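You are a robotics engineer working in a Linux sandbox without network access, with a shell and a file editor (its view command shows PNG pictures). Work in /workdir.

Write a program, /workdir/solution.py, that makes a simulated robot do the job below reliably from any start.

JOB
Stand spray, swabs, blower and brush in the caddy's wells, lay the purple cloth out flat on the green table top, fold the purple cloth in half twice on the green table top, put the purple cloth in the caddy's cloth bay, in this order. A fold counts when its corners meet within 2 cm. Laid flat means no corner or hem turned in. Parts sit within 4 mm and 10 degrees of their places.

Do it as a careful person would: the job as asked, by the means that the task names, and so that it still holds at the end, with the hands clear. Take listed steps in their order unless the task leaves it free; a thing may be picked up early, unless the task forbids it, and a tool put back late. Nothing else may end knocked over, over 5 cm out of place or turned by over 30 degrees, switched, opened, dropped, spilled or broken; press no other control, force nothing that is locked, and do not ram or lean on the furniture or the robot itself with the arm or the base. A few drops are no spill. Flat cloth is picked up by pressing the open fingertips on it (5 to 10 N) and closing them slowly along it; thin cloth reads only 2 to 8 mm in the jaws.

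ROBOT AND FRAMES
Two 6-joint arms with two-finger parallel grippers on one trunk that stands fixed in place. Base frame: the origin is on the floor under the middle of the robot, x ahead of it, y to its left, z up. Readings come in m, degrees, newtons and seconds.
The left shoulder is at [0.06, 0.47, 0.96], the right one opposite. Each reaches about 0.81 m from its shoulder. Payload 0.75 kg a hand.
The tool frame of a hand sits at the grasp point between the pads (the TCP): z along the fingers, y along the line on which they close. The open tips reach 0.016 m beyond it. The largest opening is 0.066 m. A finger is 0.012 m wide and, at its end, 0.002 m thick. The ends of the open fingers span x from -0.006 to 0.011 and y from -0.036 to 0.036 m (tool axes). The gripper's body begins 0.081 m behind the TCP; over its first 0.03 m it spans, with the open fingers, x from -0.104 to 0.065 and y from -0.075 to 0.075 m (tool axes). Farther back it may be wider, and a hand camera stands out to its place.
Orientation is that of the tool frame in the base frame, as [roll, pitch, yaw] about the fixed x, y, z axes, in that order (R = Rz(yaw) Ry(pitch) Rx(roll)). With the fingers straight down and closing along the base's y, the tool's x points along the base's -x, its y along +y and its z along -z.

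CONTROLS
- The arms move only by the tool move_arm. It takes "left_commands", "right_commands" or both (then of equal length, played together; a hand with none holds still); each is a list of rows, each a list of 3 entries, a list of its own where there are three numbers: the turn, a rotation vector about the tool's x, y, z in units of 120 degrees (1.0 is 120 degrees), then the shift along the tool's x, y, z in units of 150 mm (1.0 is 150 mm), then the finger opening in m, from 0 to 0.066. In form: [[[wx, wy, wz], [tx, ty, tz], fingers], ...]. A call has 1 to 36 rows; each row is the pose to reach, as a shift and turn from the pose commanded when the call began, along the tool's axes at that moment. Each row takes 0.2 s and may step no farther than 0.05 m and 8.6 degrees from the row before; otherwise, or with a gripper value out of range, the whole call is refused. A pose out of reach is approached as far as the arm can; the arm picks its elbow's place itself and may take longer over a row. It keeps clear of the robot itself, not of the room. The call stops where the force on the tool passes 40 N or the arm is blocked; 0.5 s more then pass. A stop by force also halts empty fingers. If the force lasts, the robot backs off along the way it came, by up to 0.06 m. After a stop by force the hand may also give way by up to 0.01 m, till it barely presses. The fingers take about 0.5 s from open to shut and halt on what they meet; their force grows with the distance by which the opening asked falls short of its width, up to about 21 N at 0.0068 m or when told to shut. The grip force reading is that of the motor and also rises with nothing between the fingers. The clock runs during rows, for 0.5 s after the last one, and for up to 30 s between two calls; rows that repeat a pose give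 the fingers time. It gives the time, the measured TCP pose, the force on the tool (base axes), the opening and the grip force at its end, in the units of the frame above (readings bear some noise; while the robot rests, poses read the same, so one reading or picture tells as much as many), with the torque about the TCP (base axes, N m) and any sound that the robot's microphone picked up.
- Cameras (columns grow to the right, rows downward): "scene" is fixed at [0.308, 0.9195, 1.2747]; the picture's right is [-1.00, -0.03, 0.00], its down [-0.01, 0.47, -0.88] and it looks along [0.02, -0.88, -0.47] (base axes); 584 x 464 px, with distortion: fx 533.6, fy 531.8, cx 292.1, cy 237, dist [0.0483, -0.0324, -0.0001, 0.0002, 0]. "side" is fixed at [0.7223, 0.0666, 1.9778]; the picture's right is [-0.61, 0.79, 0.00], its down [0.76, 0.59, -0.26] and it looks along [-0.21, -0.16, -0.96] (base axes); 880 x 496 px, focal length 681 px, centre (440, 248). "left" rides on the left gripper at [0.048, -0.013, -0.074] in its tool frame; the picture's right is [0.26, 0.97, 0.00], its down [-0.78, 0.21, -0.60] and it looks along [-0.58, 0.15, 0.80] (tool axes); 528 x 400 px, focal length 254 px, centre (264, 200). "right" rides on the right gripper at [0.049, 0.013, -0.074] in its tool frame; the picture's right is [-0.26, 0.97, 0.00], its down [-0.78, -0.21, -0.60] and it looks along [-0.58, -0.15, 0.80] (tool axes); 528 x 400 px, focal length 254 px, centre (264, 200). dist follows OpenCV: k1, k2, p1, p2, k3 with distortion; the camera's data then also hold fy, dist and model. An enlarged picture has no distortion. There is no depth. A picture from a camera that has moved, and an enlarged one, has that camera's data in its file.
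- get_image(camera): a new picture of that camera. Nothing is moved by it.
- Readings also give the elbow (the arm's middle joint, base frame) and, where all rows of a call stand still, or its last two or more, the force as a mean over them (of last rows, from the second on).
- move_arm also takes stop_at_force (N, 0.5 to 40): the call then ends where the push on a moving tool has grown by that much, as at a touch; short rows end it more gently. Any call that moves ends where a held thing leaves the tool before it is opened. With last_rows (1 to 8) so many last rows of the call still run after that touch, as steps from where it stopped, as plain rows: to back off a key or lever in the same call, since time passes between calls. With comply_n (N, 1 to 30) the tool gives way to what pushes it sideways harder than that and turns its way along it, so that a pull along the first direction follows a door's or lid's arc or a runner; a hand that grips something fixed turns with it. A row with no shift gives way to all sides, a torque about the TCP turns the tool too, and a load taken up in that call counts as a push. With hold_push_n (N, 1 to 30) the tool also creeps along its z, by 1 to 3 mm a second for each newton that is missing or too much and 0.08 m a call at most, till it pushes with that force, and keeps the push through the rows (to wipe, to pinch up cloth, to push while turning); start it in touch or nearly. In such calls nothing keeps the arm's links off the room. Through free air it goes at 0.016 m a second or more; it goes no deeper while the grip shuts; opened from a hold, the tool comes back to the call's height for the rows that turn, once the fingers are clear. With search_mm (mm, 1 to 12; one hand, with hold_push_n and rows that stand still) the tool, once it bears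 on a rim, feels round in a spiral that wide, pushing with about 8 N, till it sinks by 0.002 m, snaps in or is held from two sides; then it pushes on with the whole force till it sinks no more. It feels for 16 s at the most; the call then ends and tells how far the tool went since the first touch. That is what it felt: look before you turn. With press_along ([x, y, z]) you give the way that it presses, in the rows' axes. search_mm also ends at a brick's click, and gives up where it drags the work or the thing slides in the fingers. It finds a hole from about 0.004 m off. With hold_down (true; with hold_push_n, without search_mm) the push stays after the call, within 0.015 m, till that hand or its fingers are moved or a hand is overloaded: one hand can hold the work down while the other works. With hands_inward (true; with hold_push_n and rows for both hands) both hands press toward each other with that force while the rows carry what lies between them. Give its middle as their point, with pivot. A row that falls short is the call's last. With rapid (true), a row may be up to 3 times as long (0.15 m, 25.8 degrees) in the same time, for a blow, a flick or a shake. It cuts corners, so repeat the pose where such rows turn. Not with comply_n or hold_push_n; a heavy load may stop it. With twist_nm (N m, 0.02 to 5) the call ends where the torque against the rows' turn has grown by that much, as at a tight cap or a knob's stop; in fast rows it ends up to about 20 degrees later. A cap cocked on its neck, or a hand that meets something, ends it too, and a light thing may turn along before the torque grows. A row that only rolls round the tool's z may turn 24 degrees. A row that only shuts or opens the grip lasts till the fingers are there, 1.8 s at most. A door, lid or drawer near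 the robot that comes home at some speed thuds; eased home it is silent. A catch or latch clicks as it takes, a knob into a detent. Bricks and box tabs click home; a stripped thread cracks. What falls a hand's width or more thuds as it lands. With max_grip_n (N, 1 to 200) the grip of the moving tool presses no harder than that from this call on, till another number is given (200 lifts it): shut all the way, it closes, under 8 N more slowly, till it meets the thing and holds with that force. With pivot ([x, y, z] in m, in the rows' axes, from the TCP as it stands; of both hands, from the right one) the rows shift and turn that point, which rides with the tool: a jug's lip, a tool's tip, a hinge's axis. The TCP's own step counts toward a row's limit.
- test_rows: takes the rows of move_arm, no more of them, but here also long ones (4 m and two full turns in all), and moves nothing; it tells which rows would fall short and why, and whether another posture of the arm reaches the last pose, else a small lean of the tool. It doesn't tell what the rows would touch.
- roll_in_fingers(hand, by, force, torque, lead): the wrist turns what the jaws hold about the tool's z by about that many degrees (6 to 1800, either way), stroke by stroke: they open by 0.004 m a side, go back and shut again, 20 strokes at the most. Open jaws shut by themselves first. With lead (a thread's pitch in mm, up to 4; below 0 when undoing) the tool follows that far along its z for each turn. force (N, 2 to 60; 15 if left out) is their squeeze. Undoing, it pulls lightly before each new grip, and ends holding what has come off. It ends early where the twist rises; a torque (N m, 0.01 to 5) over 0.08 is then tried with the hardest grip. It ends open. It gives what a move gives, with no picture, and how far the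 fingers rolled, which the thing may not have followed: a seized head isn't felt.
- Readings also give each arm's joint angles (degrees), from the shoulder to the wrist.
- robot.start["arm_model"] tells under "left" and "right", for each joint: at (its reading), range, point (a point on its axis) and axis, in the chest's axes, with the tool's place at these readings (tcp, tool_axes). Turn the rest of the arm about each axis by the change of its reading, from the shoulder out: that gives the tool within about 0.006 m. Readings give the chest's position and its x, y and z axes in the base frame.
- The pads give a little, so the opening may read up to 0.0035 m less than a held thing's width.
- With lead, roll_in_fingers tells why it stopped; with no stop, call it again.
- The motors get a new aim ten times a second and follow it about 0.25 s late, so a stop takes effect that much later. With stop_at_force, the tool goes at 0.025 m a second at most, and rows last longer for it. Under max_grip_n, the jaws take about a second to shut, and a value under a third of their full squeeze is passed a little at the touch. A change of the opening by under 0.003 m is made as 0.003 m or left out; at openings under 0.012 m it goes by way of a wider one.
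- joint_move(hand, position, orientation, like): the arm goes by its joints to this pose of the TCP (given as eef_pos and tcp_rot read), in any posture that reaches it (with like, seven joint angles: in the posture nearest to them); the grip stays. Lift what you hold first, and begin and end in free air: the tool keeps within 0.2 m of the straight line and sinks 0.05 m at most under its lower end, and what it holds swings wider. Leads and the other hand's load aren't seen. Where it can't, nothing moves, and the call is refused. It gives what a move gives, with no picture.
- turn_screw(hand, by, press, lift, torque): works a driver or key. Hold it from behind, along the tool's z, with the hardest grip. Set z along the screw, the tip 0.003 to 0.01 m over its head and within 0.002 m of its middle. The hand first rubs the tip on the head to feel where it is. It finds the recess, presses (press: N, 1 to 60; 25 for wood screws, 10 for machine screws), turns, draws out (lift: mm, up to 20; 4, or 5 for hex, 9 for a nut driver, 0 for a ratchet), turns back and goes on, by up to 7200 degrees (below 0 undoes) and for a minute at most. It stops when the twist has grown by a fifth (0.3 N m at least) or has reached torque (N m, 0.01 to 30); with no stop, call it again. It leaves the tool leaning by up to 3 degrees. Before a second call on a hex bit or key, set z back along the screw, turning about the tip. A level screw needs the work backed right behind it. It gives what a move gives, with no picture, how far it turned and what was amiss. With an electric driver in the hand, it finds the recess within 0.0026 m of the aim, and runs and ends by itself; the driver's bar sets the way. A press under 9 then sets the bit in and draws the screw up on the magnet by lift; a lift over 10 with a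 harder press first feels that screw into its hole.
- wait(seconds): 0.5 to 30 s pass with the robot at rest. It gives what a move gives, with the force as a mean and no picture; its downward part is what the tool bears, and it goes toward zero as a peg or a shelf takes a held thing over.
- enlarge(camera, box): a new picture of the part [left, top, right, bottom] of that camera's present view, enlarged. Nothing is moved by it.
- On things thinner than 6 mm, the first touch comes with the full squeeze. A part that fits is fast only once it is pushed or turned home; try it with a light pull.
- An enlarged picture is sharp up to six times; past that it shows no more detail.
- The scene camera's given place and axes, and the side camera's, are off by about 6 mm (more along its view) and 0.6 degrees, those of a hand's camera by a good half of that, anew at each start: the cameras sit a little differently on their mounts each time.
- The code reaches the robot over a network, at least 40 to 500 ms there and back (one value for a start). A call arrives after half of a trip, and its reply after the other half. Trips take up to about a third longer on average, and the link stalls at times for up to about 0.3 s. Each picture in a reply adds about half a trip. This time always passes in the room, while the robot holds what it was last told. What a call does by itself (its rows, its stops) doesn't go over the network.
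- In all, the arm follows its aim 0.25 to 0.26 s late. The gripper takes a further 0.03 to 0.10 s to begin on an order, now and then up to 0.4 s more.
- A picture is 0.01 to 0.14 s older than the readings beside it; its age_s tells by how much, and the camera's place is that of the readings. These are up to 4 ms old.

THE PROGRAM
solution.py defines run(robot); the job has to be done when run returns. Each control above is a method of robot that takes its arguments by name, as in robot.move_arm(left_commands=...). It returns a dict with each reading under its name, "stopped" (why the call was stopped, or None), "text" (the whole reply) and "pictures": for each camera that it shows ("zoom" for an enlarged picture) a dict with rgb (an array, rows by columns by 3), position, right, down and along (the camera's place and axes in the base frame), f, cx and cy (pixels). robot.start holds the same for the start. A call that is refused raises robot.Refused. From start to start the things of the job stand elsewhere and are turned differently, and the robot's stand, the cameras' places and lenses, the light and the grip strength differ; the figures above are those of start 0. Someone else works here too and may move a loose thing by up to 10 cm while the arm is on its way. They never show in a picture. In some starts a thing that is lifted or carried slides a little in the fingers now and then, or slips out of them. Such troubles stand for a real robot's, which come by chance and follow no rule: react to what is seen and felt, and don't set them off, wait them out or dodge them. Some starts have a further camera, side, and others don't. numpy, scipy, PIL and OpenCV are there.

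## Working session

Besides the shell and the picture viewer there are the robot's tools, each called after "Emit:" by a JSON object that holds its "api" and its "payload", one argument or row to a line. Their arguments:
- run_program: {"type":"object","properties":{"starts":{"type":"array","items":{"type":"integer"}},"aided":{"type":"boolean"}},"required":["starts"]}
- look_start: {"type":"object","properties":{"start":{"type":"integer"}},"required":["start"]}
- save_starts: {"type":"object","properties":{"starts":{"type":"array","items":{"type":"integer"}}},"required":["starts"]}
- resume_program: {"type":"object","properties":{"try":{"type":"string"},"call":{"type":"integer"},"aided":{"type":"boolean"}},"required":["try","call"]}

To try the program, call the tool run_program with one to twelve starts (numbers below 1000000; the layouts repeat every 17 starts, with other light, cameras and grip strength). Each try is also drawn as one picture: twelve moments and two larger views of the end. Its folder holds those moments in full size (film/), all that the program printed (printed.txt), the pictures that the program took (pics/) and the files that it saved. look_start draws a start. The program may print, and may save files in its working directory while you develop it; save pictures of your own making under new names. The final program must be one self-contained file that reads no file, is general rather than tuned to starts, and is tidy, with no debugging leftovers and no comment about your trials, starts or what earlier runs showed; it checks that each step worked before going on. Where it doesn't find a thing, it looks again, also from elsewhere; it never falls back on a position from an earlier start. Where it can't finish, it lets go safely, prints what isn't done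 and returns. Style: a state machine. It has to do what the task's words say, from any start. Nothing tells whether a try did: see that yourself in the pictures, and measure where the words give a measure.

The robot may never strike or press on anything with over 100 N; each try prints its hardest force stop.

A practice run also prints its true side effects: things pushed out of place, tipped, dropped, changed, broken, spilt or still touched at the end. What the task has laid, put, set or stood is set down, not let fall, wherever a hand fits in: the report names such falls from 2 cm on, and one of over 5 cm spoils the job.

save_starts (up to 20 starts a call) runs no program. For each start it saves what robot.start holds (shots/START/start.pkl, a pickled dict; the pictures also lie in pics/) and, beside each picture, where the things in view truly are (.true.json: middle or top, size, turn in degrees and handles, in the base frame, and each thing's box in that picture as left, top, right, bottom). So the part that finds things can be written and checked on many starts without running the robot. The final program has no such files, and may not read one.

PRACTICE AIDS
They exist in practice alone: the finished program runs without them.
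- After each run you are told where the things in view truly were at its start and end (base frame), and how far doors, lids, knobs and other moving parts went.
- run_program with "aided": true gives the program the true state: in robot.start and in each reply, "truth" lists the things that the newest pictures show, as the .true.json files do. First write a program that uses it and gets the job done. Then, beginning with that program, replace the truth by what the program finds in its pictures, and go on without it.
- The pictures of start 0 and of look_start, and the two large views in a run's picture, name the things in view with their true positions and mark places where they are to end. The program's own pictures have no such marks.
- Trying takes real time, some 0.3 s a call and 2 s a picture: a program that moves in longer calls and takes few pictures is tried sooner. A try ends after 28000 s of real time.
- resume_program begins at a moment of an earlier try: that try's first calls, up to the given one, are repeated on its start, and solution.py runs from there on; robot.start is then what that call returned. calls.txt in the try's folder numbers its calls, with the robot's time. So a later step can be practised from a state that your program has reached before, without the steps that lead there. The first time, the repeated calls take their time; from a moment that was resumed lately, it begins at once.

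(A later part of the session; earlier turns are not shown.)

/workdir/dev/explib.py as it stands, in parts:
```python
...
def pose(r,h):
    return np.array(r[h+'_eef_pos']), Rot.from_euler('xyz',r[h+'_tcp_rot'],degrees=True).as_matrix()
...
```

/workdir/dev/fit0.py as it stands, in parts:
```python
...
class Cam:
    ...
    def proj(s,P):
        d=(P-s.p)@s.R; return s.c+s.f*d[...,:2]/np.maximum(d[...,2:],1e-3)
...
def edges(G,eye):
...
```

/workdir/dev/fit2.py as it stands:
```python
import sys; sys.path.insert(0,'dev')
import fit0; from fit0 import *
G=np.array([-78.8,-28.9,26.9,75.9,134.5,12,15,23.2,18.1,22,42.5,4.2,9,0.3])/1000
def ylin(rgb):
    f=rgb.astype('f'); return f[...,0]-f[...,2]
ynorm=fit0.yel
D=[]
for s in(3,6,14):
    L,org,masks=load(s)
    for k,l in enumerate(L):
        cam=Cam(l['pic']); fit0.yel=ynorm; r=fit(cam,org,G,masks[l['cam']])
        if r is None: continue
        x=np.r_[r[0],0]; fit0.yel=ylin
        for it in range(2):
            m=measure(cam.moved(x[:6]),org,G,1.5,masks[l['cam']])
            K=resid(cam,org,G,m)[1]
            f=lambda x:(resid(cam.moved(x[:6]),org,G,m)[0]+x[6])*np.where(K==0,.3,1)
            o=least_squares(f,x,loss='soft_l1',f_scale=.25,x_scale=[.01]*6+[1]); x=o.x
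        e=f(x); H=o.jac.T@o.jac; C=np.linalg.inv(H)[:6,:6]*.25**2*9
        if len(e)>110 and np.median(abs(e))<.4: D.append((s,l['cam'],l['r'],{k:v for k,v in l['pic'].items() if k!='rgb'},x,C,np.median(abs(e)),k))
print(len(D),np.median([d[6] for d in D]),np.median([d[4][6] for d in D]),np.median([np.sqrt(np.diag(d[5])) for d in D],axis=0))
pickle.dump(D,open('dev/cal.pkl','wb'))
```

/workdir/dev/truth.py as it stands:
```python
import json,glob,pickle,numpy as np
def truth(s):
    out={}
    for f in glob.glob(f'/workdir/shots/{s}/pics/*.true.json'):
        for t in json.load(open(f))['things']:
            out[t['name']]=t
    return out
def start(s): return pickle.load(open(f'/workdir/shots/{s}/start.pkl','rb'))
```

```bash
cd /workdir
cat > dev/fing.py <<'E'
import sys,glob; sys.path.insert(0,'dev')
from truth import *; import cv2
from fit0 import Cam
from explib import pose
S=sorted(int(p.split('/')[-1]) for p in glob.glob('shots/*'))
out=[]
for h in('left','right'):
    acc=[];M=[]
    for s in S:
        d=start(s);c=Cam(d['pictures'][h]);p,R=pose(d,h);M.append(np.r_[R.T@(c.p-p),(R.T@c.R).T.ravel(),c.f]);acc.append(c.rgb.max(2)<62)
    print(h,np.mean(M,0).round(4),np.std(M,0).round(4))
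    m=np.mean(M,0);c.p=m[:3];c.R=m[3:12].reshape(3,3).T
    im=cv2.cvtColor((255-np.mean(acc,0)*255).astype('u1'),cv2.COLOR_GRAY2BGR)
    im=cv2.resize(im,None,fx=2,fy=2)
    for P in[(x,y,z) for x in(-.006,.006) for y in(-.033,.033) for z in(.016,0)]:
        cv2.circle(im,tuple(np.round(c.proj(np.array(P))*2+.5).astype(int)),2,(0,0,255),-1)
    out.append(im[150:600,200:860])
cv2.imwrite('dev/m.png',np.hstack(out))
E
python3 dev/fing.py
```

```text
left [ 4.860e-02 -1.290e-02 -7.390e-02  2.560e-01  9.667e-01  2.000e-04
 -7.757e-01  2.055e-01 -5.967e-01 -5.769e-01  1.526e-01  8.024e-01
  2.541e+02] [0.0005 0.0004 0.0002 0.0007 0.0002 0.0009 0.0006 0.0008 0.0008 0.0008
 0.0008 0.0006 0.    ]
right [ 4.860e-02  1.270e-02 -7.390e-02 -2.560e-01  9.667e-01  1.000e-04
 -7.756e-01 -2.054e-01 -5.969e-01 -5.770e-01 -1.529e-01  8.023e-01
  2.541e+02] [0.0009 0.0008 0.0004 0.0008 0.0002 0.0009 0.0006 0.0008 0.0008 0.0008
 0.0009 0.0006 0.    ]
```

View /workdir/dev/m.png

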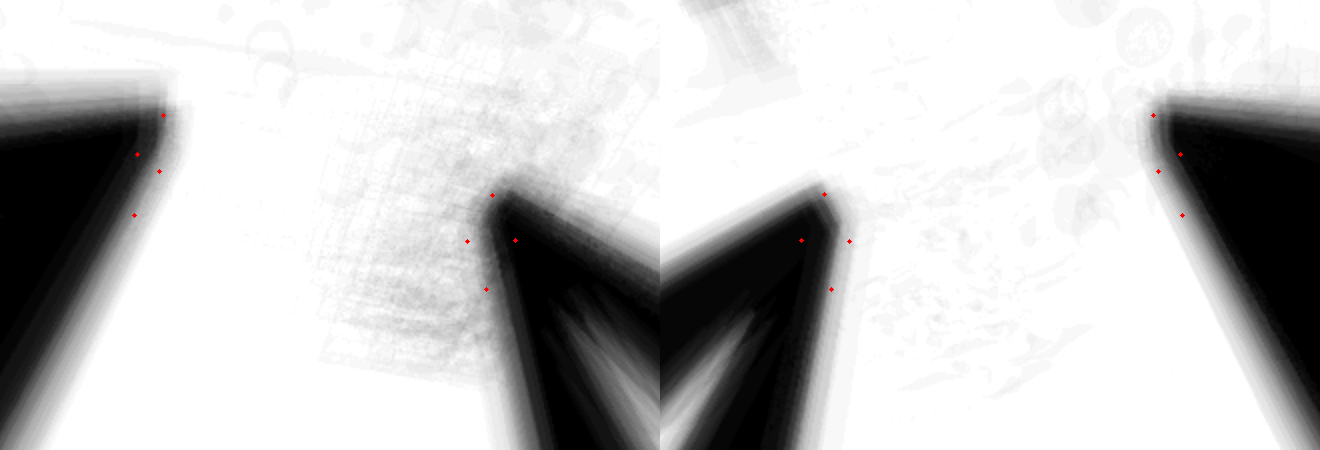

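```bash
cd /workdir; mkdir -p src; cat > src/a_core.py <<'E'
import copy

import cv2
import numpy as np
from scipy import ndimage
from scipy.optimize import least_squares
from scipy.spatial.transform import Rotation

UP = np.array([0.0, 0.0, 1.0])
FINGERS_DOWN = np.diag([-1.0, 1.0, -1.0])
OPEN = 0.066
TIP = np.array([0.003, 0.0, 0.016])     # midway between the fingertips, tool frame
HANDS = ("left", "right")


class Trouble(Exception):
    """A step did not work."""


# ------------------------------------------------------------------ geometry

def unit(v):
    v = np.asarray(v, float)
    return v / max(np.linalg.norm(v), 1e-12)


def norm(v):
    return float(np.linalg.norm(v))


def at(xy, z):
    return np.array([xy[0], xy[1], z], float)


def heading(v):
    return float(np.degrees(np.arctan2(v[1], v[0])))


def direction(degrees):
    return np.array([np.cos(np.radians(degrees)), np.sin(np.radians(degrees))])


def wrap(degrees, period=360.0):
    return (degrees + period / 2) % period - period / 2


def turn(rotvec):
    return cv2.Rodrigues(np.asarray(rotvec, float).reshape(3))[0]


def rotvec_of(matrix):
    return Rotation.from_matrix(matrix).as_rotvec()


def spin(degrees):
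    return turn(UP * np.radians(degrees))


def hand_axes(yaw, lean=0.0, toward=None):
    """Fingers down, the camera facing `yaw`; then the fingers lean by `lean` toward a heading."""
    way = direction(yaw if toward is None else toward)
    return turn(np.radians(lean) * np.array([way[1], -way[0], 0.0])) @ spin(yaw) @ FINGERS_DOWN


def lean_and_yaw(axes):
    """Splits a hand's orientation into its lean (a level rotation vector) and its yaw."""
    swing = np.cross(-UP, axes[:, 2])
    swing = unit(swing) * np.arccos(np.clip(-axes[2, 2], -1, 1))
    return swing, heading((turn(-swing) @ axes @ FINGERS_DOWN)[:, 0])


class Pose:
    def __init__(self, p, R):
        self.p, self.R = np.array(p, float), np.array(R, float)

    def __matmul__(self, other):
        return Pose(self.p + self.R @ other.p, self.R @ other.R)

    def inverse(self):
        return Pose(-self.R.T @ self.p, self.R.T)

    def point(self, local):
        return self.p + np.asarray(local) @ self.R.T

    def local(self, point):
        return (np.asarray(point) - self.p) @ self.R

    def shifted(self, by):
        return Pose(self.p + by, self.R)

    @property
    def tip(self):
        return self.point(TIP)


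def tip_pose(tip, axes):
    return Pose(np.asarray(tip) - axes @ TIP, axes)


class View:
    """A picture with the pose of the camera that took it."""

    def __init__(self, picture):
        self.rgb = np.asarray(picture["rgb"])
        u, _, v = np.linalg.svd(np.array([picture[k] for k in ("right", "down", "along")], float).T)
        self.pose = Pose(picture["position"], u @ v)
        self.f = float(picture["f"])
        self.centre = np.array([picture["cx"], picture["cy"]]) - 0.5
        self.hidden = np.zeros(self.rgb.shape[:2], bool)

    def placed(self, pose):
        other = copy.copy(self)
        other.pose = pose
        return other

    def nudged(self, x):
        return self.placed(Pose(self.pose.p + x[:3], turn(x[3:6]) @ self.pose.R))

    def project(self, points):
        d = self.pose.local(points)
        return self.centre + self.f * d[..., :2] / np.maximum(d[..., 2:], 1e-3)

    def rays(self, pixels):
        d = (np.asarray(pixels, float) - self.centre) / self.f
        return np.concatenate([d, np.ones(d.shape[:-1] + (1,))], -1) @ self.pose.R.T

    def on_plane(self, pixels, z):
        d = self.rays(pixels)
        return self.pose.p + d * (z - self.pose.p[2]) / np.minimum(d[..., 2:], -1e-3)

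    def sample(self, image, points, outside=0.0):
        q = np.clip(self.project(points), -1e4, 1e4).astype(np.float32)
        return cv2.remap(np.asarray(image, np.float32), q[..., 0], q[..., 1], cv2.INTER_LINEAR,
                         borderValue=outside)


def shares(rgb, blur=0.8):
    """The red, green and blue share of every pixel, and its brightness."""
    f = cv2.GaussianBlur(rgb.astype(np.float32), (0, 0), blur)
    total = f.sum(2) + 9
    return (f[..., 0] + 3) / total, (f[..., 1] + 3) / total, (f[..., 2] + 3) / total, f.max(2)


def is_green(rgb):
    r, g, b, _ = shares(rgb)
    return (g - r > 0.035) & (g - b > 0.015)


def is_yellow(rgb):
    r, g, b, _ = shares(rgb)
    return (r - b > 0.16) & (g > 0.6 * r) & (r > g) & (g - b > 0.1)


def is_purple(rgb):
    r, g, b, _ = shares(rgb, 0.6)
    return (b - g > 0.07) & (r - g > 0.025)


def find_edges(view, feature, points, tangents, inward, reach):
    """Looks across a model outline for the place where `feature` rises toward `inward`.

    Returns which points were found, the pixels found and the outline's normals in the picture.
    """
    q = view.project(points)
    t = view.project(points + 1e-4 * tangents) - q
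    t /= np.maximum(np.linalg.norm(t, axis=1, keepdims=True), 1e-9)
    n = np.c_[-t[:, 1], t[:, 0]]
    n *= np.sign(((view.project(points + 1e-4 * inward) - q) * n).sum(1))[:, None]
    s = np.arange(-reach - 2, reach + 2.01, 0.5)
    line = q[:, None] + s[None, :, None] * n[:, None]

    def read(image, where, outside):
        where = np.clip(where, -1e4, 1e4).astype(np.float32)
        return cv2.remap(image, where[..., 0], where[..., 1], cv2.INTER_LINEAR, borderValue=outside)

    profile = sum(read(feature, line + k * t[:, None], 0) for k in (-1, 0, 1)) / 3
    blocked = read(view.hidden.astype(np.float32), line, 1).max(1) > 0
    slope = 2 * ndimage.gaussian_filter1d(profile, 1.4, axis=1, order=1)[:, 3:-3]
    k, i = np.arange(len(q)), np.clip(slope.argmax(1), 1, slope.shape[1] - 2)
    a, b, c = slope[k, i - 1], slope[k, i], slope[k, i + 1]
    offset = s[3:-3][i] + 0.5 * np.clip(0.5 * (a - c) / np.minimum(a - 2 * b + c, -1e-6), -1, 1)
    return ~blocked & (b > 4) & (b >= a) & (b >= c), q + offset[:, None] * n, n


# ------------------------------------------------------------------ the arms

class Arm:
    """Kinematics of one arm, with the errors of its joints and of its camera's mount."""

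    # one sigma of: six joint offsets, the give of four joints under weight, camera shift and turn
    SPREAD = np.r_[[0.025] * 6, 0.003, 0.005, 0.012, 0.012, [0.004] * 3, [0.006] * 3]

    def __init__(self, name, start):
        model = start["arm_model"][name]
        self.name = name
        self.moving = [i for i, (low, high) in enumerate(model["range"]) if high > low]
        chest = Pose(start["chest position"], np.eye(3))
        self.axes = np.array([unit(model["axis"][i]) for i in self.moving])
        self.points = chest.point([model["point"][i] for i in self.moving])
        self.rest = np.radians(model["at"])[self.moving]
        self.limits = np.radians(model["range"])[self.moving]
        u, _, v = np.linalg.svd(np.array(model["tool_axes"]).T)
        self.tool = Pose(chest.point(model["tcp"]), u @ v)
        self.shoulder = self.points[1]
        self.errors = np.zeros(len(self.SPREAD))
        self.note(start)
        self.aim = self.read
        self.opening = OPEN
        self.mount = self.read.inverse() @ View(start["pictures"][name]).pose

    def note(self, reply):
        self.q = np.radians(reply[self.name + "_joint angles"])[self.moving]
        self.read = Pose(reply[self.name + "_eef_pos"],
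                         Rotation.from_euler("xyz", reply[self.name + "_tcp_rot"], degrees=True).as_matrix())
        self.width = reply[self.name + "_gripper_width"]
        self.force = np.array(reply[self.name + "_ft_force"])

    def chain(self, q):
        """The joints' axes and points and the tool's pose at these angles."""
        R, t, axes, points = np.eye(3), np.zeros(3), [], []
        for axis, point, angle in zip(self.axes, self.points, q - self.rest):
            axes.append(R @ axis)
            points.append(R @ point + t)
            step = turn(axis * angle)
            t, R = t + R @ (point - step @ point), R @ step
        return np.array(axes), np.array(points), Pose(t, R) @ self.tool

    def weight_torques(self, q):
        axes, points, tool = self.chain(q)
        masses = [(0.8, (points[1] + points[2]) / 2, 1), (0.7, (points[2] + points[4]) / 2, 2),
                  (0.8, tool.point([0, 0, -0.12]), 4)]
        return np.array([sum(-9.81 * m * ((c[1] - p[1]) * a[0] - (c[0] - p[0]) * a[1])
                             for m, c, last in masses if j <= last)
                         for j, (a, p) in enumerate(zip(axes, points)) if 1 <= j <= 4])

    def joint_errors(self, q, errors):
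        return errors[:6] + np.r_[0, errors[6:10] * self.weight_torques(q), 0]

    def correction(self, q, errors=None):
        """The motion that takes the tool from where it is read to where it is."""
        errors = self.errors if errors is None else errors
        return self.chain(q + self.joint_errors(q, errors))[2] @ self.chain(q)[2].inverse()

    def camera(self, q, read_camera, errors=None):
        errors = self.errors if errors is None else errors
        return self.correction(q, errors) @ read_camera @ Pose(errors[10:13], turn(errors[13:16]))

    @property
    def pose(self):
        return self.correction(self.q) @ self.read

    def bearing(self, point):
        return heading(np.asarray(point)[:2] - self.shoulder[:2])

    def solve(self, pose, seed=None):
        """The joint readings at which the tool truly has this pose, or None."""
        if seed is None:
            q = self.rest.copy()
            q[0] += np.radians(wrap(self.bearing(pose.p) - self.bearing(self.tool.p))) * self.axes[0, 2]
            yaw = wrap(lean_and_yaw(pose.R)[1] - self.bearing(pose.p))
            q[5] = np.radians(yaw) * np.sign(self.axes[5, 2])
        else:
            q = seed + self.joint_errors(seed, self.errors)
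        for _ in range(40):
            axes, points, tool = self.chain(q)
            miss = np.r_[pose.p - tool.p, 0.2 * rotvec_of(pose.R @ tool.R.T)]
            if norm(miss) < 2e-5:
                return q - self.joint_errors(q, self.errors)
            jacobian = np.c_[np.cross(axes, tool.p - points), 0.2 * axes].T
            step = np.linalg.solve(jacobian.T @ jacobian + 2e-5 * np.eye(6), jacobian.T @ miss)
            q = q + step * min(1.0, 0.4 / norm(step))
        return None

    def reaches(self, pose, margin=3.0):
        if norm(pose.point([0, 0, -0.2]) - self.shoulder) > 0.602:
            return False
        q = self.solve(pose)
        slack = np.radians(margin)
        return q is not None and bool(np.all((q > self.limits[:, 0] + slack) & (q < self.limits[:, 1] - slack)))

    def between(self, a, b, share):
        """The pose part of the way from a to b; the wrist never turns through its stops."""
        (lean_a, yaw_a), (lean_b, yaw_b) = lean_and_yaw(a.R), lean_and_yaw(b.R)
        yaw_a = self.bearing(a.p) + wrap(yaw_a - self.bearing(a.p))
        yaw_b = self.bearing(b.p) + wrap(yaw_b - self.bearing(b.p))
        R = turn(lean_a + share * (lean_b - lean_a)) @ spin(yaw_a + share * (yaw_b - yaw_a)) @ FINGERS_DOWN
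        return tip_pose(a.tip + share * (b.tip - a.tip), R)

    def steps_needed(self, a, b, step):
        marks = [self.between(a, b, s).R for s in np.linspace(0, 1, 5)]
        angle = 4 * max(np.degrees(norm(rotvec_of(m.T @ n))) for m, n in zip(marks, marks[1:]))
        return int(np.ceil(max(norm(b.p - a.p) / step, angle / 7.5, 1e-6)))


class Rig:
    """Moves the hands and takes pictures, in true coordinates."""

    def __init__(self, robot):
        self.robot = robot
        self.arms = {name: Arm(name, robot.start) for name in HANDS}
        self.reply = robot.start

    def note(self, reply):
        self.reply = reply
        for arm in self.arms.values():
            arm.note(reply)
        return reply

    def send(self, rows, **options):
        """One call. rows: for each hand a list of (pose as read, finger opening)."""
        commands = {}
        for name, line in rows.items():
            aim = self.arms[name].aim
            commands[name + "_commands"] = [
                [(np.degrees(rotvec_of(aim.R.T @ pose.R)) / 120).tolist(), (aim.local(pose.p) / 0.15).tolist(),
                 float(np.clip(opening, 0, OPEN))] for pose, opening in line]
        try:
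            reply = self.note(self.robot.move_arm(**commands, **options))
        except self.robot.Refused as refusal:
            raise Trouble(f"a move was refused ({refusal})")
        for name, line in rows.items():
            arm = self.arms[name]
            arm.aim, arm.opening = line[-1]
            if reply["stopped"] or "hold_push_n" in options:
                arm.aim = arm.read
        return reply

    def follow(self, paths, step=0.04, openings=None, rest=0, **options):
        """Takes the hands through their waypoints together. Returns why it stopped, if it did."""
        here = {name: self.aimed(name) for name in paths}
        rows = {name: [] for name in paths}
        seeds = {name: self.arms[name].q for name in paths}
        for leg in zip(*paths.values()):
            goals = dict(zip(paths, leg))
            count = max(self.arms[n].steps_needed(here[n], goals[n], step) for n in paths)
            for name in paths:
                arm = self.arms[name]
                for i in range(1, count + 1):
                    seeds[name] = arm.solve(arm.between(here[name], goals[name], i / count), seeds[name])
                    if seeds[name] is None:
                        raise Trouble(f"the {name} hand's way leads out of its reach")
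                    rows[name].append((arm.chain(seeds[name])[2], (openings or {}).get(name, arm.opening)))
            here = goals
        for line in rows.values():
            line += [line[-1]] * rest
        total = len(next(iter(rows.values())))
        for first in range(0, total, 36):
            reply = self.send({name: line[first:first + 36] for name, line in rows.items()}, **options)
            if reply["stopped"]:
                return reply["stopped"]
        return None

    def aimed(self, name):
        arm = self.arms[name]
        return arm.correction(arm.q) @ arm.aim

    def go(self, name, *poses, opening=None, **options):
        return self.follow({name: poses}, openings=None if opening is None else {name: opening}, **options)

    def settle(self, name, pose, within=0.002, tries=3):
        """Corrects the hand until it rests at the pose."""
        arm = self.arms[name]
        for _ in range(tries):
            if norm(arm.pose.tip - pose.tip) < within and norm(rotvec_of(arm.pose.R.T @ pose.R)) < 0.012:
                break
            arm.aim = arm.read
            self.go(name, pose)

    def set_fingers(self, openings, rows=1, **options):
        """Moves only the fingers, evenly over so many rows."""
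        lines = {}
        for name, opening in openings.items():
            arm = self.arms[name]
            lines[name] = [(arm.aim, w) for w in np.linspace(arm.opening, opening, rows + 1)[1:]]
        return self.send(lines, **options)

    def look(self, camera, box=None):
        if box is None:
            view = View(self.robot.get_image(camera=camera)["pictures"][camera])
        else:
            view = View(self.robot.enlarge(camera=camera, box=[int(v) for v in box])["pictures"]["zoom"])
        if camera in self.arms:
            arm = self.arms[camera]
            view.arm, view.q, view.read, view.width = arm, arm.q, view.pose, arm.width
            view.pose = arm.camera(arm.q, view.read)
            view.hand = view.pose @ (arm.mount @ Pose(arm.errors[10:13], turn(arm.errors[13:16]))).inverse()
        return view
E
cat > dev/fing2.py <<'E'
import sys,glob; sys.path.insert(0,'dev'); sys.path.insert(0,'src')
from truth import *; from a_core import *
np.set_printoptions(precision=4,suppress=True,linewidth=200)
S=sorted(int(p.split('/')[-1]) for p in glob.glob('shots/*'))
out=[]
for h,sg in(('left',1),('right',-1)):
    Q=[]
    for s in S:
        d=start(s);v=View(d['pictures'][h]);b=v.rgb.max(2).astype('f')
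        if sg<0:b=b[:,::-1]
        m=cv2.morphologyEx((cv2.GaussianBlur(b,(0,0),.7)<70).astype('u1'),cv2.MORPH_OPEN,np.ones((2,2)))
        lab,n=ndimage.label(m);r=[]
        for seed,box,dr in(((150,150),(90,150,240,200),(1,-1)),((365,205),(300,130,400,220),(-.5,-1))):
            ys,xs=np.nonzero(lab==lab[seed[1],seed[0]]);k=(xs>box[0])&(xs<box[2])&(ys>box[1]-60)&(ys<box[3]);xs,ys=xs[k],ys[k];i=np.argmax(xs*dr[0]+ys*dr[1]);r+=[xs[i],ys[i]]
        Q.append(r)
    Q=np.array(Q,float);med=np.median(Q,0);ok=(abs(Q-med)<25).all(1);print(h,ok.sum(),Q[ok].mean(0),np.median(Q[ok],0),Q[ok].std(0))
    a=Arm('left',start(0));v=View(start(0)['pictures']['left']).placed(a.mount)
    for q,y in zip(Q[ok].mean(0).reshape(2,2),(-.033,.033)):
        r=v.rays(q);print([(v.pose.p+r*(z-v.pose.p[2])/r[2]) for z in(.016,)])
d=start(0);a=Arm('left',d);print(a.chain(a.q)[2].p,a.read.p,a.mount.p)
import time;t=time.time()
for lean in(0,15,30,40,45,50):
  for r in np.arange(.8,.5,-.005):
    if a.reaches(tip_pose(at(a.shoulder[:2]+r*direction(-50),.74),hand_axes(-50,lean))):print(lean,r);break
print(time.time()-t)
E
python3 dev/fing2.py
```

```text
left 26 [185.1538 127.1154 350.6538 165.5   ] [184.  128.5 350.5 166.5] [5.4891 6.5359 9.3888 6.8514]
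[array([ 0.0081, -0.0318,  0.016 ])]
[array([0.0092, 0.0336, 0.016 ])]
right 36 [180.25   126.3889 348.0278 169.6111] [180.  127.  348.5 169. ] [5.5945 6.4691 6.551  4.4176]
[array([ 0.0079, -0.0336,  0.016 ])]
[array([0.0072, 0.0335, 0.016 ])]
[0.3658 0.2014 1.016 ] [0.3654 0.2014 1.0153] [ 0.0485 -0.013  -0.0739]
0 0.5849999999999999
15 0.6399999999999999
30 0.6849999999999999
40 0.71
45 0.72
50 0.725
0.06240129470825195
```

```bash
cd /workdir; cat > src/b_caddy.py <<'E'
# ------------------------------------------------------------------ the caddy and the table

TABLE_Z = 0.74
FINGER_CORNERS = np.array([[0.008, -0.0333, 0.016], [0.008, 0.0333, 0.016]])


def rounded_outline(half_x, half_y, radius, step=0.006):
    """Points and outward normals of a rectangle with round corners."""
    points, normals = [], []
    for k, corner in enumerate([(1, 1), (-1, 1), (-1, -1), (1, -1)]):
        for angle in (15, 45, 75):
            normals.append(direction(90 * k + angle))
            points.append(np.multiply(corner, [half_x - radius, half_y - radius]) + radius * normals[-1])
    for side in (-1, 1):
        for y in np.arange(radius + 0.002 - half_y, half_y - radius, step):
            points.append([side * half_x, y])
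            normals.append([side, 0])
        for x in np.arange(radius + 0.002 - half_x, half_x - radius, step):
            points.append([x, side * half_y])
            normals.append([0, side])
    return np.array(points), np.array(normals, float)


def top_view(views, masks, xs, ys, z):
    """The mean of the views' masks on a level grid, and how many views see each cell."""
    grid = np.stack(np.broadcast_arrays(xs[None], ys[:, None], z), -1)
    total = seen = 0
    for view, mask in zip(views, masks):
        total = total + view.sample(mask * ~view.hidden, grid)
        seen = seen + view.sample(~view.hidden, grid)
    return total / np.maximum(seen, 0.5), seen


class Caddy:
    """The yellow tray. Its frame lies on the table under its middle, y toward the wells."""

    HALF = (0.105, 0.17)
    RIM_Z, INSERT_Z, FLOOR_Z = 0.026, 0.022, 0.004
    WALL, DIVIDER_Y, FILLET = 0.0042, 0.0425, 0.009
    WELL_Y = 0.1345
    WELLS = {"spray": (0.0759, 0.0181), "swabs": (0.0269, 0.0232),
             "blower": (-0.0289, 0.015), "brush": (-0.0788, 0.012)}
    BAY, BAY_HALF = (0.0, -0.064), 0.101

    def __init__(self, x, y, yaw):
        self.place = np.array([x, y, yaw])
        self.pose = Pose([x, y, TABLE_Z], turn(UP * yaw))

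    def well(self, name, z=INSERT_Z):
        return self.pose.point([self.WELLS[name][0], self.WELL_Y, z])

    @classmethod
    def search(cls, views):
        """Finds the caddy roughly, anywhere before the robot."""
        cell = 0.005
        xs, ys = np.arange(-0.05, 1.1, cell), np.arange(-0.9, 0.9, cell)
        yellow = top_view(views, [is_yellow(v.rgb) for v in views], xs, ys, TABLE_Z + 0.02)[0]
        green = top_view(views, [is_green(v.rgb) for v in views], xs, ys, TABLE_Z + 0.02)[0]
        span = np.arange(-45, 46) * cell
        a, b = np.meshgrid(span, span)
        best = (0.0, None)
        for yaw in np.radians(np.arange(0, 360, 6)):
            u, v = a * np.cos(yaw) + b * np.sin(yaw), b * np.cos(yaw) - a * np.sin(yaw)
            inside = (abs(u) < cls.HALF[0]) & (abs(v) < cls.HALF[1])
            around = (abs(u) < cls.HALF[0] + 0.03) & (abs(v) < cls.HALF[1] + 0.03)
            dark = (abs(u) < cls.HALF[0] - cls.WALL) & (v > cls.DIVIDER_Y) & (v < cls.HALF[1] - cls.WALL)
            score = (cv2.matchTemplate(yellow, np.float32(2 * (inside & ~dark) - 1 * around), cv2.TM_CCORR)
                     + cv2.matchTemplate(green, np.float32(1 * around - 2 * inside), cv2.TM_CCORR))
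            j, i = np.unravel_index(score.argmax(), score.shape)
            if score[j, i] > best[0]:
                best = (score[j, i], (xs[i + 45], ys[j + 45], np.radians(wrap(np.degrees(yaw)))))
        return cls(*best[1]) if best[0] * cell ** 2 > 0.018 else None

    def outline(self, eye, wells):
        """Its edges as seen from `eye`, in its own frame: points, ways to the yellow side, weights."""
        eye = self.pose.local(eye)
        p, n = rounded_outline(*self.HALF, 0.012)
        out = ((eye[:2] - p) * n).sum(1)
        foot, slant = out > 0, np.hypot(out, eye[2])
        inset = np.where(foot, self.FILLET * (1 - eye[2] / slant), 0)
        parts = [(np.c_[p - n * inset[:, None], np.where(foot, self.FILLET * (1 - out / slant), self.RIM_Z)],
                  -n, np.where(foot, 0.3, 1.0))]
        p, n = rounded_outline(self.HALF[0] - self.WALL, self.HALF[1] - self.WALL, 0.008)
        x = np.arange(-0.09, 0.091, 0.006)
        beyond = p[:, 1] > self.DIVIDER_Y + 0.005
        p, n = np.r_[p[beyond], np.c_[x, 0 * x + self.DIVIDER_Y]], np.r_[n[beyond], np.c_[0 * x, 0 * x - 1]]
        wall_seen = ((eye[:2] - p) * n).sum(1) < 0
        parts.append((np.c_[p, np.where(wall_seen, self.INSERT_Z, self.RIM_Z)], n, np.full(len(p), 0.7)))
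        n = direction(np.arange(0, 360, 18)).T
        for name in wells:
            x, radius = self.WELLS[name]
            parts.append((np.c_[[x, self.WELL_Y] + radius * n, np.full(len(n), self.INSERT_Z)], -n, np.ones(len(n))))
        return [np.concatenate(part) for part in zip(*parts)]

    def sighting(self, view, reach, wells):
        """Finds the caddy's edges in a view. Returns a function of a view and a caddy: their misses."""
        f = view.rgb.astype(np.float32)
        feature = f[..., 0] - f[..., 2]
        if reach > 2:
            feature = 400 * np.clip(feature / (f.sum(2) + 5), -0.02, 0.26)
        local, way, weight = self.outline(view.pose.p, wells)
        way = np.c_[way, 0 * weight] @ self.pose.R.T
        found, pixels, normals = find_edges(view, feature, self.pose.point(local), np.cross(UP, way), way, reach)
        local, weight, pixels, normals = local[found], weight[found], pixels[found], normals[found]
        return lambda v, caddy: weight * ((v.project(caddy.pose.point(local)) - pixels) * normals).sum(1)

    def align(self, view, wells, rough=True):
        """Moves the view's camera until the caddy's edges fit. Returns the view and the misses, or None."""
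        x = np.zeros(6)
        stages = [(14, 0.004), (9, 0.006), (5, 0.01), (3, 0.02), (1.5, 0.02)]
        if rough:
            x[3:] = self.rough_turn(view)
        for reach, slack in stages if rough else stages[1:]:
            misses = self.sighting(view.nudged(x), reach, wells)
            if len(misses(view, self)) < 50:
                return None
            x = least_squares(lambda y: np.r_[misses(view.nudged(y), self), y[:3] / slack], x, loss="soft_l1",
                              f_scale=reach / 7, x_scale=0.01, max_nfev=25).x
        return (view.nudged(x), misses) if np.median(abs(misses(view.nudged(x), self))) < 0.4 else None

    def rough_turn(self, view):
        """The turn of the camera that brings the caddy's colours onto the caddy."""
        cell = 0.004
        u, v = np.meshgrid(np.arange(-58, 59) * cell, np.arange(-74, 75) * cell)
        grid = self.pose.point(np.stack([u, v, 0 * u + 0.02], -1))
        u, v = u[24:-24, 24:-24], v[24:-24, 24:-24]
        inside = (abs(u) < self.HALF[0]) & (abs(v) < self.HALF[1])
        dark = (abs(u) < self.HALF[0] - self.WALL) & (v > self.DIVIDER_Y) & (v < self.HALF[1] - self.WALL)
        score = sum(cv2.matchTemplate(view.sample(mask, grid), np.float32(2 * pattern - 1), cv2.TM_CCORR)
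                    for mask, pattern in ((is_yellow(view.rgb), inside & ~dark), (is_green(view.rgb), ~inside)))
        j, i = np.unravel_index(score.argmax(), score.shape)
        seen = self.pose.point([(i - 24) * cell, (j - 24) * cell, 0.02])
        return np.cross(unit(seen - view.pose.p), unit(self.pose.point([0, 0, 0.02]) - view.pose.p))


def finger_pixels(views):
    """Where the open fingers show: what stays dark in pictures taken from many places."""
    brightest = np.percentile([cv2.GaussianBlur(v.rgb.max(2), (0, 0), 0.7) for v in views], 85, axis=0)
    dark = cv2.morphologyEx(np.uint8(brightest < 0.5 * np.median(brightest[:100])), cv2.MORPH_OPEN, np.ones((2, 2)))
    labels, count = ndimage.label(dark)
    sizes = ndimage.sum(dark, labels, np.arange(count + 1))
    return sizes[labels] > 2000


def finger_corners(arm, view, fingers):
    """The pixels of the two fingertips' nearer corners."""
    rows, columns = np.nonzero(fingers)
    pixels, corners = np.c_[columns, rows], []
    for corner in FINGER_CORNERS:
        nominal = view.placed(arm.mount).project(corner)
        near = pixels[np.linalg.norm(pixels - nominal, axis=1) < 45]
        inward = -np.sign(corner[1]) * (1.0 if corner[1] * arm.mount.p[1] > 0 else 0.5)
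        corners.append(near[np.argmax(near @ [inward, -1])] if len(near) else nominal)
    return np.array(corners, float)


def calibrate(arms, caddy, sightings, corners):
    """Fits both arms' errors and the caddy's place to all sightings of the caddy and of the fingertips."""
    size = len(Arm.SPREAD)
    ends = {name: slice(3 + size * i, 3 + size * (i + 1)) for i, name in enumerate(arms)}

    def misses(x):
        tray, parts = Caddy(*(caddy.place + 0.01 * x[:3])), [x[3:], 0.05 * x[:3]]
        for view, miss in sightings:
            errors = x[ends[view.arm.name]] * Arm.SPREAD
            e = miss(view.placed(view.arm.camera(view.q, view.read, errors)), tray)
            parts.append(0.8 * e / (1 + (e / 0.6) ** 2) ** 0.25)
        for name, (view, pixels) in corners.items():
            errors = x[ends[name]] * Arm.SPREAD
            mounted = view.placed(arms[name].mount @ Pose(errors[10:13], turn(errors[13:16])))
            parts.append((mounted.project(FINGER_CORNERS) - pixels).ravel() / 1.5)
        return np.concatenate(parts)

    x = np.concatenate([np.zeros(3)] + [arm.errors / Arm.SPREAD for arm in arms.values()])
    x = least_squares(misses, x, method="lm", max_nfev=25 * len(x)).x
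    for name, arm in arms.items():
        arm.errors = x[ends[name]] * Arm.SPREAD
    return Caddy(*(caddy.place + 0.01 * x[:3]))


class Table:
    """The green top as a box in x and y; walls may stand at its edges."""

    def __init__(self, views, caddy):
        cell = 0.004
        xs, ys = np.arange(0.0, 1.2, cell), np.arange(-1.0, 0.8, cell)
        green = top_view(views, [is_green(v.rgb) for v in views], xs, ys, TABLE_Z)[0] > 0.45
        labels, count = ndimage.label(ndimage.binary_opening(green, iterations=2))
        if not count:
            raise Trouble("the green table top was not found")
        green = labels == np.bincount(labels[labels > 0]).argmax()
        columns = np.nonzero(green.sum(0) > 0.3 * green.sum(0).max())[0]
        rows = np.nonzero(green.sum(1) > 0.3 * green.sum(1).max())[0]
        self.low = np.array([xs[columns[0]], ys[rows[0]]])
        self.high = np.array([xs[columns[-1]], ys[rows[-1]]])

    def inset(self, points):
        """How far inside the edges the points lie."""
        xy = np.asarray(points)[..., :2]
        return np.minimum(xy - self.low, self.high - xy).min(-1)
E
cat > src/c_survey.py <<'E'
# ------------------------------------------------------------------ getting to know the place

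# points on the outside of a gripper, tool frame
HAND_BODY = np.array([[x, y, z] for x, y, z in
                      [(0.065, 0.0, -0.075), (0.03, 0.075, -0.081), (0.03, -0.075, -0.081), (-0.04, 0.075, -0.081),
                       (-0.04, -0.075, -0.081), (-0.104, 0.03, -0.081), (-0.104, -0.03, -0.081),
                       (-0.14, 0.03, -0.14), (-0.14, -0.03, -0.14), (-0.11, 0.0, -0.2)]])


class Site:
    """What is known of the place, and the free moves within it."""

    SAFE_Z = TABLE_Z + 0.19

    def __init__(self, rig):
        self.rig, self.arms = rig, rig.arms
        self.caddy = self.table = None
        self.fingers = {}
        self.views = []

    def look(self, hand):
        view = self.rig.look(hand)
        if hand in self.fingers and view.width > OPEN - 0.003:
            view.hidden = self.fingers[hand]
        return view

    def clear_of_walls(self, pose, gap=0.015):
        body = pose.point(HAND_BODY)
        if self.table is None:
            return body[:, 0].max() < self.caddy.pose.p[0] + 0.22
        return body[:, 0].max() < self.table.high[0] - gap and body[:, 1].min() > self.table.low[1] + gap

    def allows(self, hand, *poses):
        return all(self.clear_of_walls(p) and self.arms[hand].reaches(p) for p in poses)

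    def travel(self, hand, pose, opening=None, height=SAFE_Z, step=0.045):
        """Goes to the pose, by way of a safe height."""
        arm, here = self.arms[hand], self.rig.aimed(hand)
        way = []
        if norm(here.tip[:2] - pose.tip[:2]) > 0.03:
            for end in (here, pose):
                if end.tip[2] < height - 0.01:
                    way.append(self.raised(arm, end, height))
        stopped = self.rig.go(hand, *way, pose, opening=opening, step=step)
        if stopped:
            raise Trouble(f"the {hand} hand was stopped on its way ({stopped})")

    @staticmethod
    def raised(arm, pose, height):
        """The pose lifted to a height, and drawn in as far as the arm's reach demands."""
        pose = pose.shifted(UP * (height - pose.tip[2]))
        for _ in range(12):
            if arm.reaches(pose, margin=0):
                break
            pose = pose.shifted(at(-0.01 * direction(arm.bearing(pose.p)), 0))
        return pose

    def park(self, hand):
        side = np.sign(self.arms[hand].shoulder[1])
        self.travel(hand, tip_pose([0.33, 0.44 * side, TABLE_Z + 0.3], hand_axes(0)), opening=OPEN)

    def viewpoint(self, hand, target, yaw, lean, distance):
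        """A pose from which the hand's camera shows the target beyond the fingertips."""
        axes = hand_axes(yaw, lean)
        line = unit([-0.3, 0.0, 1.0])
        return Pose(target - axes @ (self.arms[hand].mount.p + distance * line), axes)

    def survey(self):
        """Finds caddy and table, and learns from the caddy how far off the arms' readings are."""
        self.caddy = self.find_caddy()
        sightings, corners = [], {}
        for hand, other in (("left", "right"), ("right", "left")):
            self.park(other)
            views = []
            for pose in self.caddy_viewpoints(hand):
                self.travel(hand, pose)
                views.append(self.look(hand))
            fingers = finger_pixels(views)
            self.fingers[hand] = ndimage.binary_dilation(fingers, iterations=3)
            corners[hand] = (views[0], finger_corners(self.arms[hand], views[0], fingers))
            for view in views:
                view.hidden = self.fingers[hand]
            fits = [fit for fit in (self.caddy.align(v, Caddy.WELLS) for v in views) if fit]
            if len(fits) < 4:
                raise Trouble(f"the {hand} camera did not see the caddy well")
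            sightings += fits
            self.views += views
        self.caddy = calibrate(self.arms, self.caddy, sightings, corners)
        self.refresh_views()
        fits = [fit for fit in (self.caddy.align(v, Caddy.WELLS, rough=False) for v in self.views) if fit]
        self.caddy = calibrate(self.arms, self.caddy, fits, corners)
        self.refresh_views()
        DEV.show("calib", len(sightings), len(fits), self.caddy.place, [a.errors / Arm.SPREAD for a in self.arms.values()], [c[1] for c in corners.values()])  # DEV
        DEV.show("calib miss", np.array([np.median(abs(m(v.placed(v.arm.camera(v.q, v.read)), self.caddy))) for v, m in fits]))  # DEV
        for tip, yaw in (([0.3, -0.25, 0.36], 10), ([0.3, -0.38, 0.36], -40)):
            self.travel("right", tip_pose(np.add(tip, UP * TABLE_Z), hand_axes(yaw)))
            self.views.append(self.look("right"))
        self.table = Table(self.views, self.caddy)
        DEV.show("table", self.table.low, self.table.high)  # DEV

    def refresh_views(self):
        for view in self.views:
            view.pose = view.arm.camera(view.q, view.read)

    def find_caddy(self):
        caddy = Caddy.search([View(self.rig.robot.start["pictures"][hand]) for hand in HANDS])
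        if caddy is None:
            for hand in HANDS:
                self.park(hand)
            height, width = self.rig.robot.start["pictures"]["scene"]["rgb"].shape[:2]
            caddy = Caddy.search([self.rig.look("scene", (0, 0, width, height))])
        if caddy is None:
            raise Trouble("the caddy was not found")
        return caddy

    def caddy_viewpoints(self, hand):
        """Poses from which the hand sees the caddy, as different from each other as they can be."""
        arm, poses = self.arms[hand], []
        target = self.caddy.pose.p
        for swing in (-75, -50, -25, 0, 25, 50, 75):
            for lean in (-15, 5, 25, 40):
                for distance in (0.29, 0.36, 0.44):
                    pose = self.viewpoint(hand, target, arm.bearing(target) + swing, lean, distance)
                    if (pose.tip[2] > self.SAFE_Z - 0.02 and pose.p[0] > 0.27 and abs(pose.p[1]) < 0.4
                            and (pose.p[1] - target[1]) * np.sign(arm.shoulder[1]) > -0.12 and self.allows(hand, pose)):
                        poses.append(pose)
        if len(poses) < 5:
            raise Trouble(f"the {hand} hand cannot get a view of the caddy")
        angles = np.array([arm.solve(pose) for pose in poses]) * [2, 2, 2, 1.5, 1.5, 0.7]
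        chosen = [int(np.argmax(np.linalg.norm(angles - angles.mean(0), axis=1)))]
        while len(chosen) < min(8, len(poses)):
            chosen.append(int(np.linalg.norm(angles[:, None] - angles[chosen], axis=2).min(1).argmax()))
        return [poses[i] for i in sorted(chosen)]
E
cat > src/dev.py <<'E'
import pickle as _pickle, base64 as _b64, zlib as _zlib
np.set_printoptions(precision=4, suppress=True, linewidth=220)
class _Dev:
    def __init__(s): s.truth={}; s.n=0; s.log=[]; s.t=0
    def attach(s, robot):
        s.robot=robot; s.fixed=None
        for t in robot.start.get('truth',[]): s.truth[t['name']]=t
    def show(s,*a): print(*a, flush=True)
    def snap(s, tag, cam='side', centre=None, half=0.33):
        p=s.fixed.get(cam)
        if p is None: return
        v=View(dict(p,rgb=np.zeros((1,1,3),'u1'))); H,W=p['shape']
        c=np.array(centre if centre is not None else s.centre)
        q=v.project(np.array([c+[a*half*.75,b*half*.75,z] for a in(-1,1) for b in(-1,1) for z in ((0,) if cam=='side' else (0,.3))]))
        lo=np.clip(q.min(0),0,[W,H]); hi=np.clip(q.max(0),0,[W,H])
        r=s.robot.enlarge(camera=cam,box=[int(lo[0]),int(lo[1]),int(hi[0]),int(hi[1])])
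        for t in r.get('truth',[]): s.truth[t['name']]=t
        z=View(r['pictures']['zoom']); im=z.rgb
        if cam=='side':
            g=np.linspace(half,-half,440); im=z.sample(im,np.stack(np.broadcast_arrays(c[0]+g[:,None],c[1]+g[None],.745),-1))
        else: im=cv2.resize(im,(556,440))
        s.save(tag,im)
        t=s.truth.get('purple cloth')
        if t and 'truth' in r: print('  snap',s.n-1,tag,np.array(t['own_corners']).tolist(),t['lies_open'],t['top_z'],{k:v for k,v in t.items() if k not in('name','centre','corners','top_z','own_corners','lies_open','box')})
    def save(s,tag,im):
        cv2.imwrite('d%03d_%s.png'%(s.n,tag),np.clip(im,0,255).astype('u1')[...,::-1] if im.ndim==3 else np.clip(im,0,255).astype('u1')); s.n+=1
    def keep(s,name,obj):
        open(name+'.pkl','wb').write(_pickle.dumps(obj))
DEV=_Dev()
def dev_state(site):
    st=site.rig.robot.start if not hasattr(site,'start0') else site.start0
    st0={k:v for k,v in st.items() if k not in('pictures','text')}; st0['pictures']={c:dict({k:v for k,v in p.items() if k!='rgb'},shape=p['rgb'].shape[:2] if 'shape' not in p else p['shape'],rgb=np.zeros((1,1,3),'u1')) for c,p in st['pictures'].items()}
    return dict(start=st0,errors={h:a.errors for h,a in site.arms.items()},caddy=site.caddy.place,table=(site.table.low,site.table.high),fingers={h:np.packbits(m) for h,m in site.fingers.items()})
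def dev_site(robot):
    """A surveyed Site: from the embedded state when resuming, else by surveying."""
    DEV.attach(robot)
    if STATE is None or robot.start.get('time_s',1)==0:
        DEV.fixed={c:dict({k:v for k,v in p.items() if k!='rgb'},shape=p['rgb'].shape[:2]) for c,p in robot.start['pictures'].items()}
        site=Site(Rig(robot)); site.survey(); DEV.keep('state',dev_state(site))
    else:
        S=_pickle.loads(_zlib.decompress(_b64.b64decode(STATE))); now=robot.start
        class _R: start=S['start']
        rig=Rig(_R); rig.robot=robot
        if 'left_eef_pos' not in now: now=robot.wait(seconds=.5)
        rig.note(now); site=Site(rig); site.start0=S['start']; DEV.fixed=S['start']['pictures']
        for h,a in rig.arms.items():
            a.errors=S['errors'][h]; a.aim=a.read; a.opening=OPEN if a.width>.06 else (0.0 if now[h+'_finger_force']>3 or a.width<.008 else a.width)
            site.fingers[h]=np.unpackbits(S['fingers'][h])[:400*528].reshape(400,528)>0
        site.caddy=Caddy(*S['caddy']); site.table=Table.__new__(Table); site.table.low,site.table.high=S['table']; DEV.keep('state',S)
    DEV.centre=np.array([(site.table.low[0]+site.table.high[0])/2-.03,site.caddy.pose.p[1]-.44,.74])
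    return site
E
cat > build.py <<'E'
"""build.py [--final] [--state run_dir] [exp.py]: joins src/ into solution.py"""
import sys,glob,re,base64,zlib,pickle
a=sys.argv[1:]; final='--final' in a; state=None
if '--state' in a: state=base64.b64encode(zlib.compress(open(a[a.index('--state')+1]+'/state.pkl','rb').read())).decode()
exp=[x for x in a if x.endswith('.py')]
parts=[open(f).read().rstrip()+'\n' for f in sorted(glob.glob('/workdir/src/[a-z]_*.py'))]
s='\n\n'.join(parts)
if final: s=''.join(l for l in s.splitlines(True) if not l.rstrip().endswith('# DEV'))
else:
    s+='\n\nSTATE=%r\n'%state+open('/workdir/src/dev.py').read()
    for e in exp: s+='\n\n'+open(e).read()
open('/workdir/solution.py','w').write(s); compile(s,'solution.py','exec'); print('built',len(s.splitlines()),'lines')
E
mkdir -p exp; cat > exp/e1.py <<'E'
def run(robot):
    site=dev_site(robot)
    site.park('right'); site.park('left')
    DEV.snap('start')
    print(DEV.truth['yellow cleaning caddy']['centre'], DEV.truth['green table top'])
E
python3 build.py exp/e1.py
python3 - <<'E'
import sys,glob,time; sys.path.insert(0,'/workdir'); sys.path.insert(0,'/workdir/dev')
from solution import *; from truth import *
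for s in sorted(int(p.split('/')[-1]) for p in glob.glob('/workdir/shots/*')):
    d=start(s); t=time.time(); c=Caddy.search([View(d['pictures'][h]) for h in HANDS]); T=truth(s)['yellow cleaning caddy']['centre']
    class R: start=d
    site=Site(Rig(R)); site.caddy=c
    print(s, None if c is None else ((c.place-[T[0],T[1],0]).round(3), [len(site.caddy_viewpoints(h)) for h in HANDS]), round(time.time()-t,1), end=' | ')
E
```

```text
built 785 linesTraceback (most recent call last):
  File "<stdin>", line 7, in <module>
  File "/workdir/solution.py", line 719, in caddy_viewpoints
    raise Trouble(f"the {hand} hand cannot get a view of the caddy")
solution.Trouble: the right hand cannot get a view of the caddy
```

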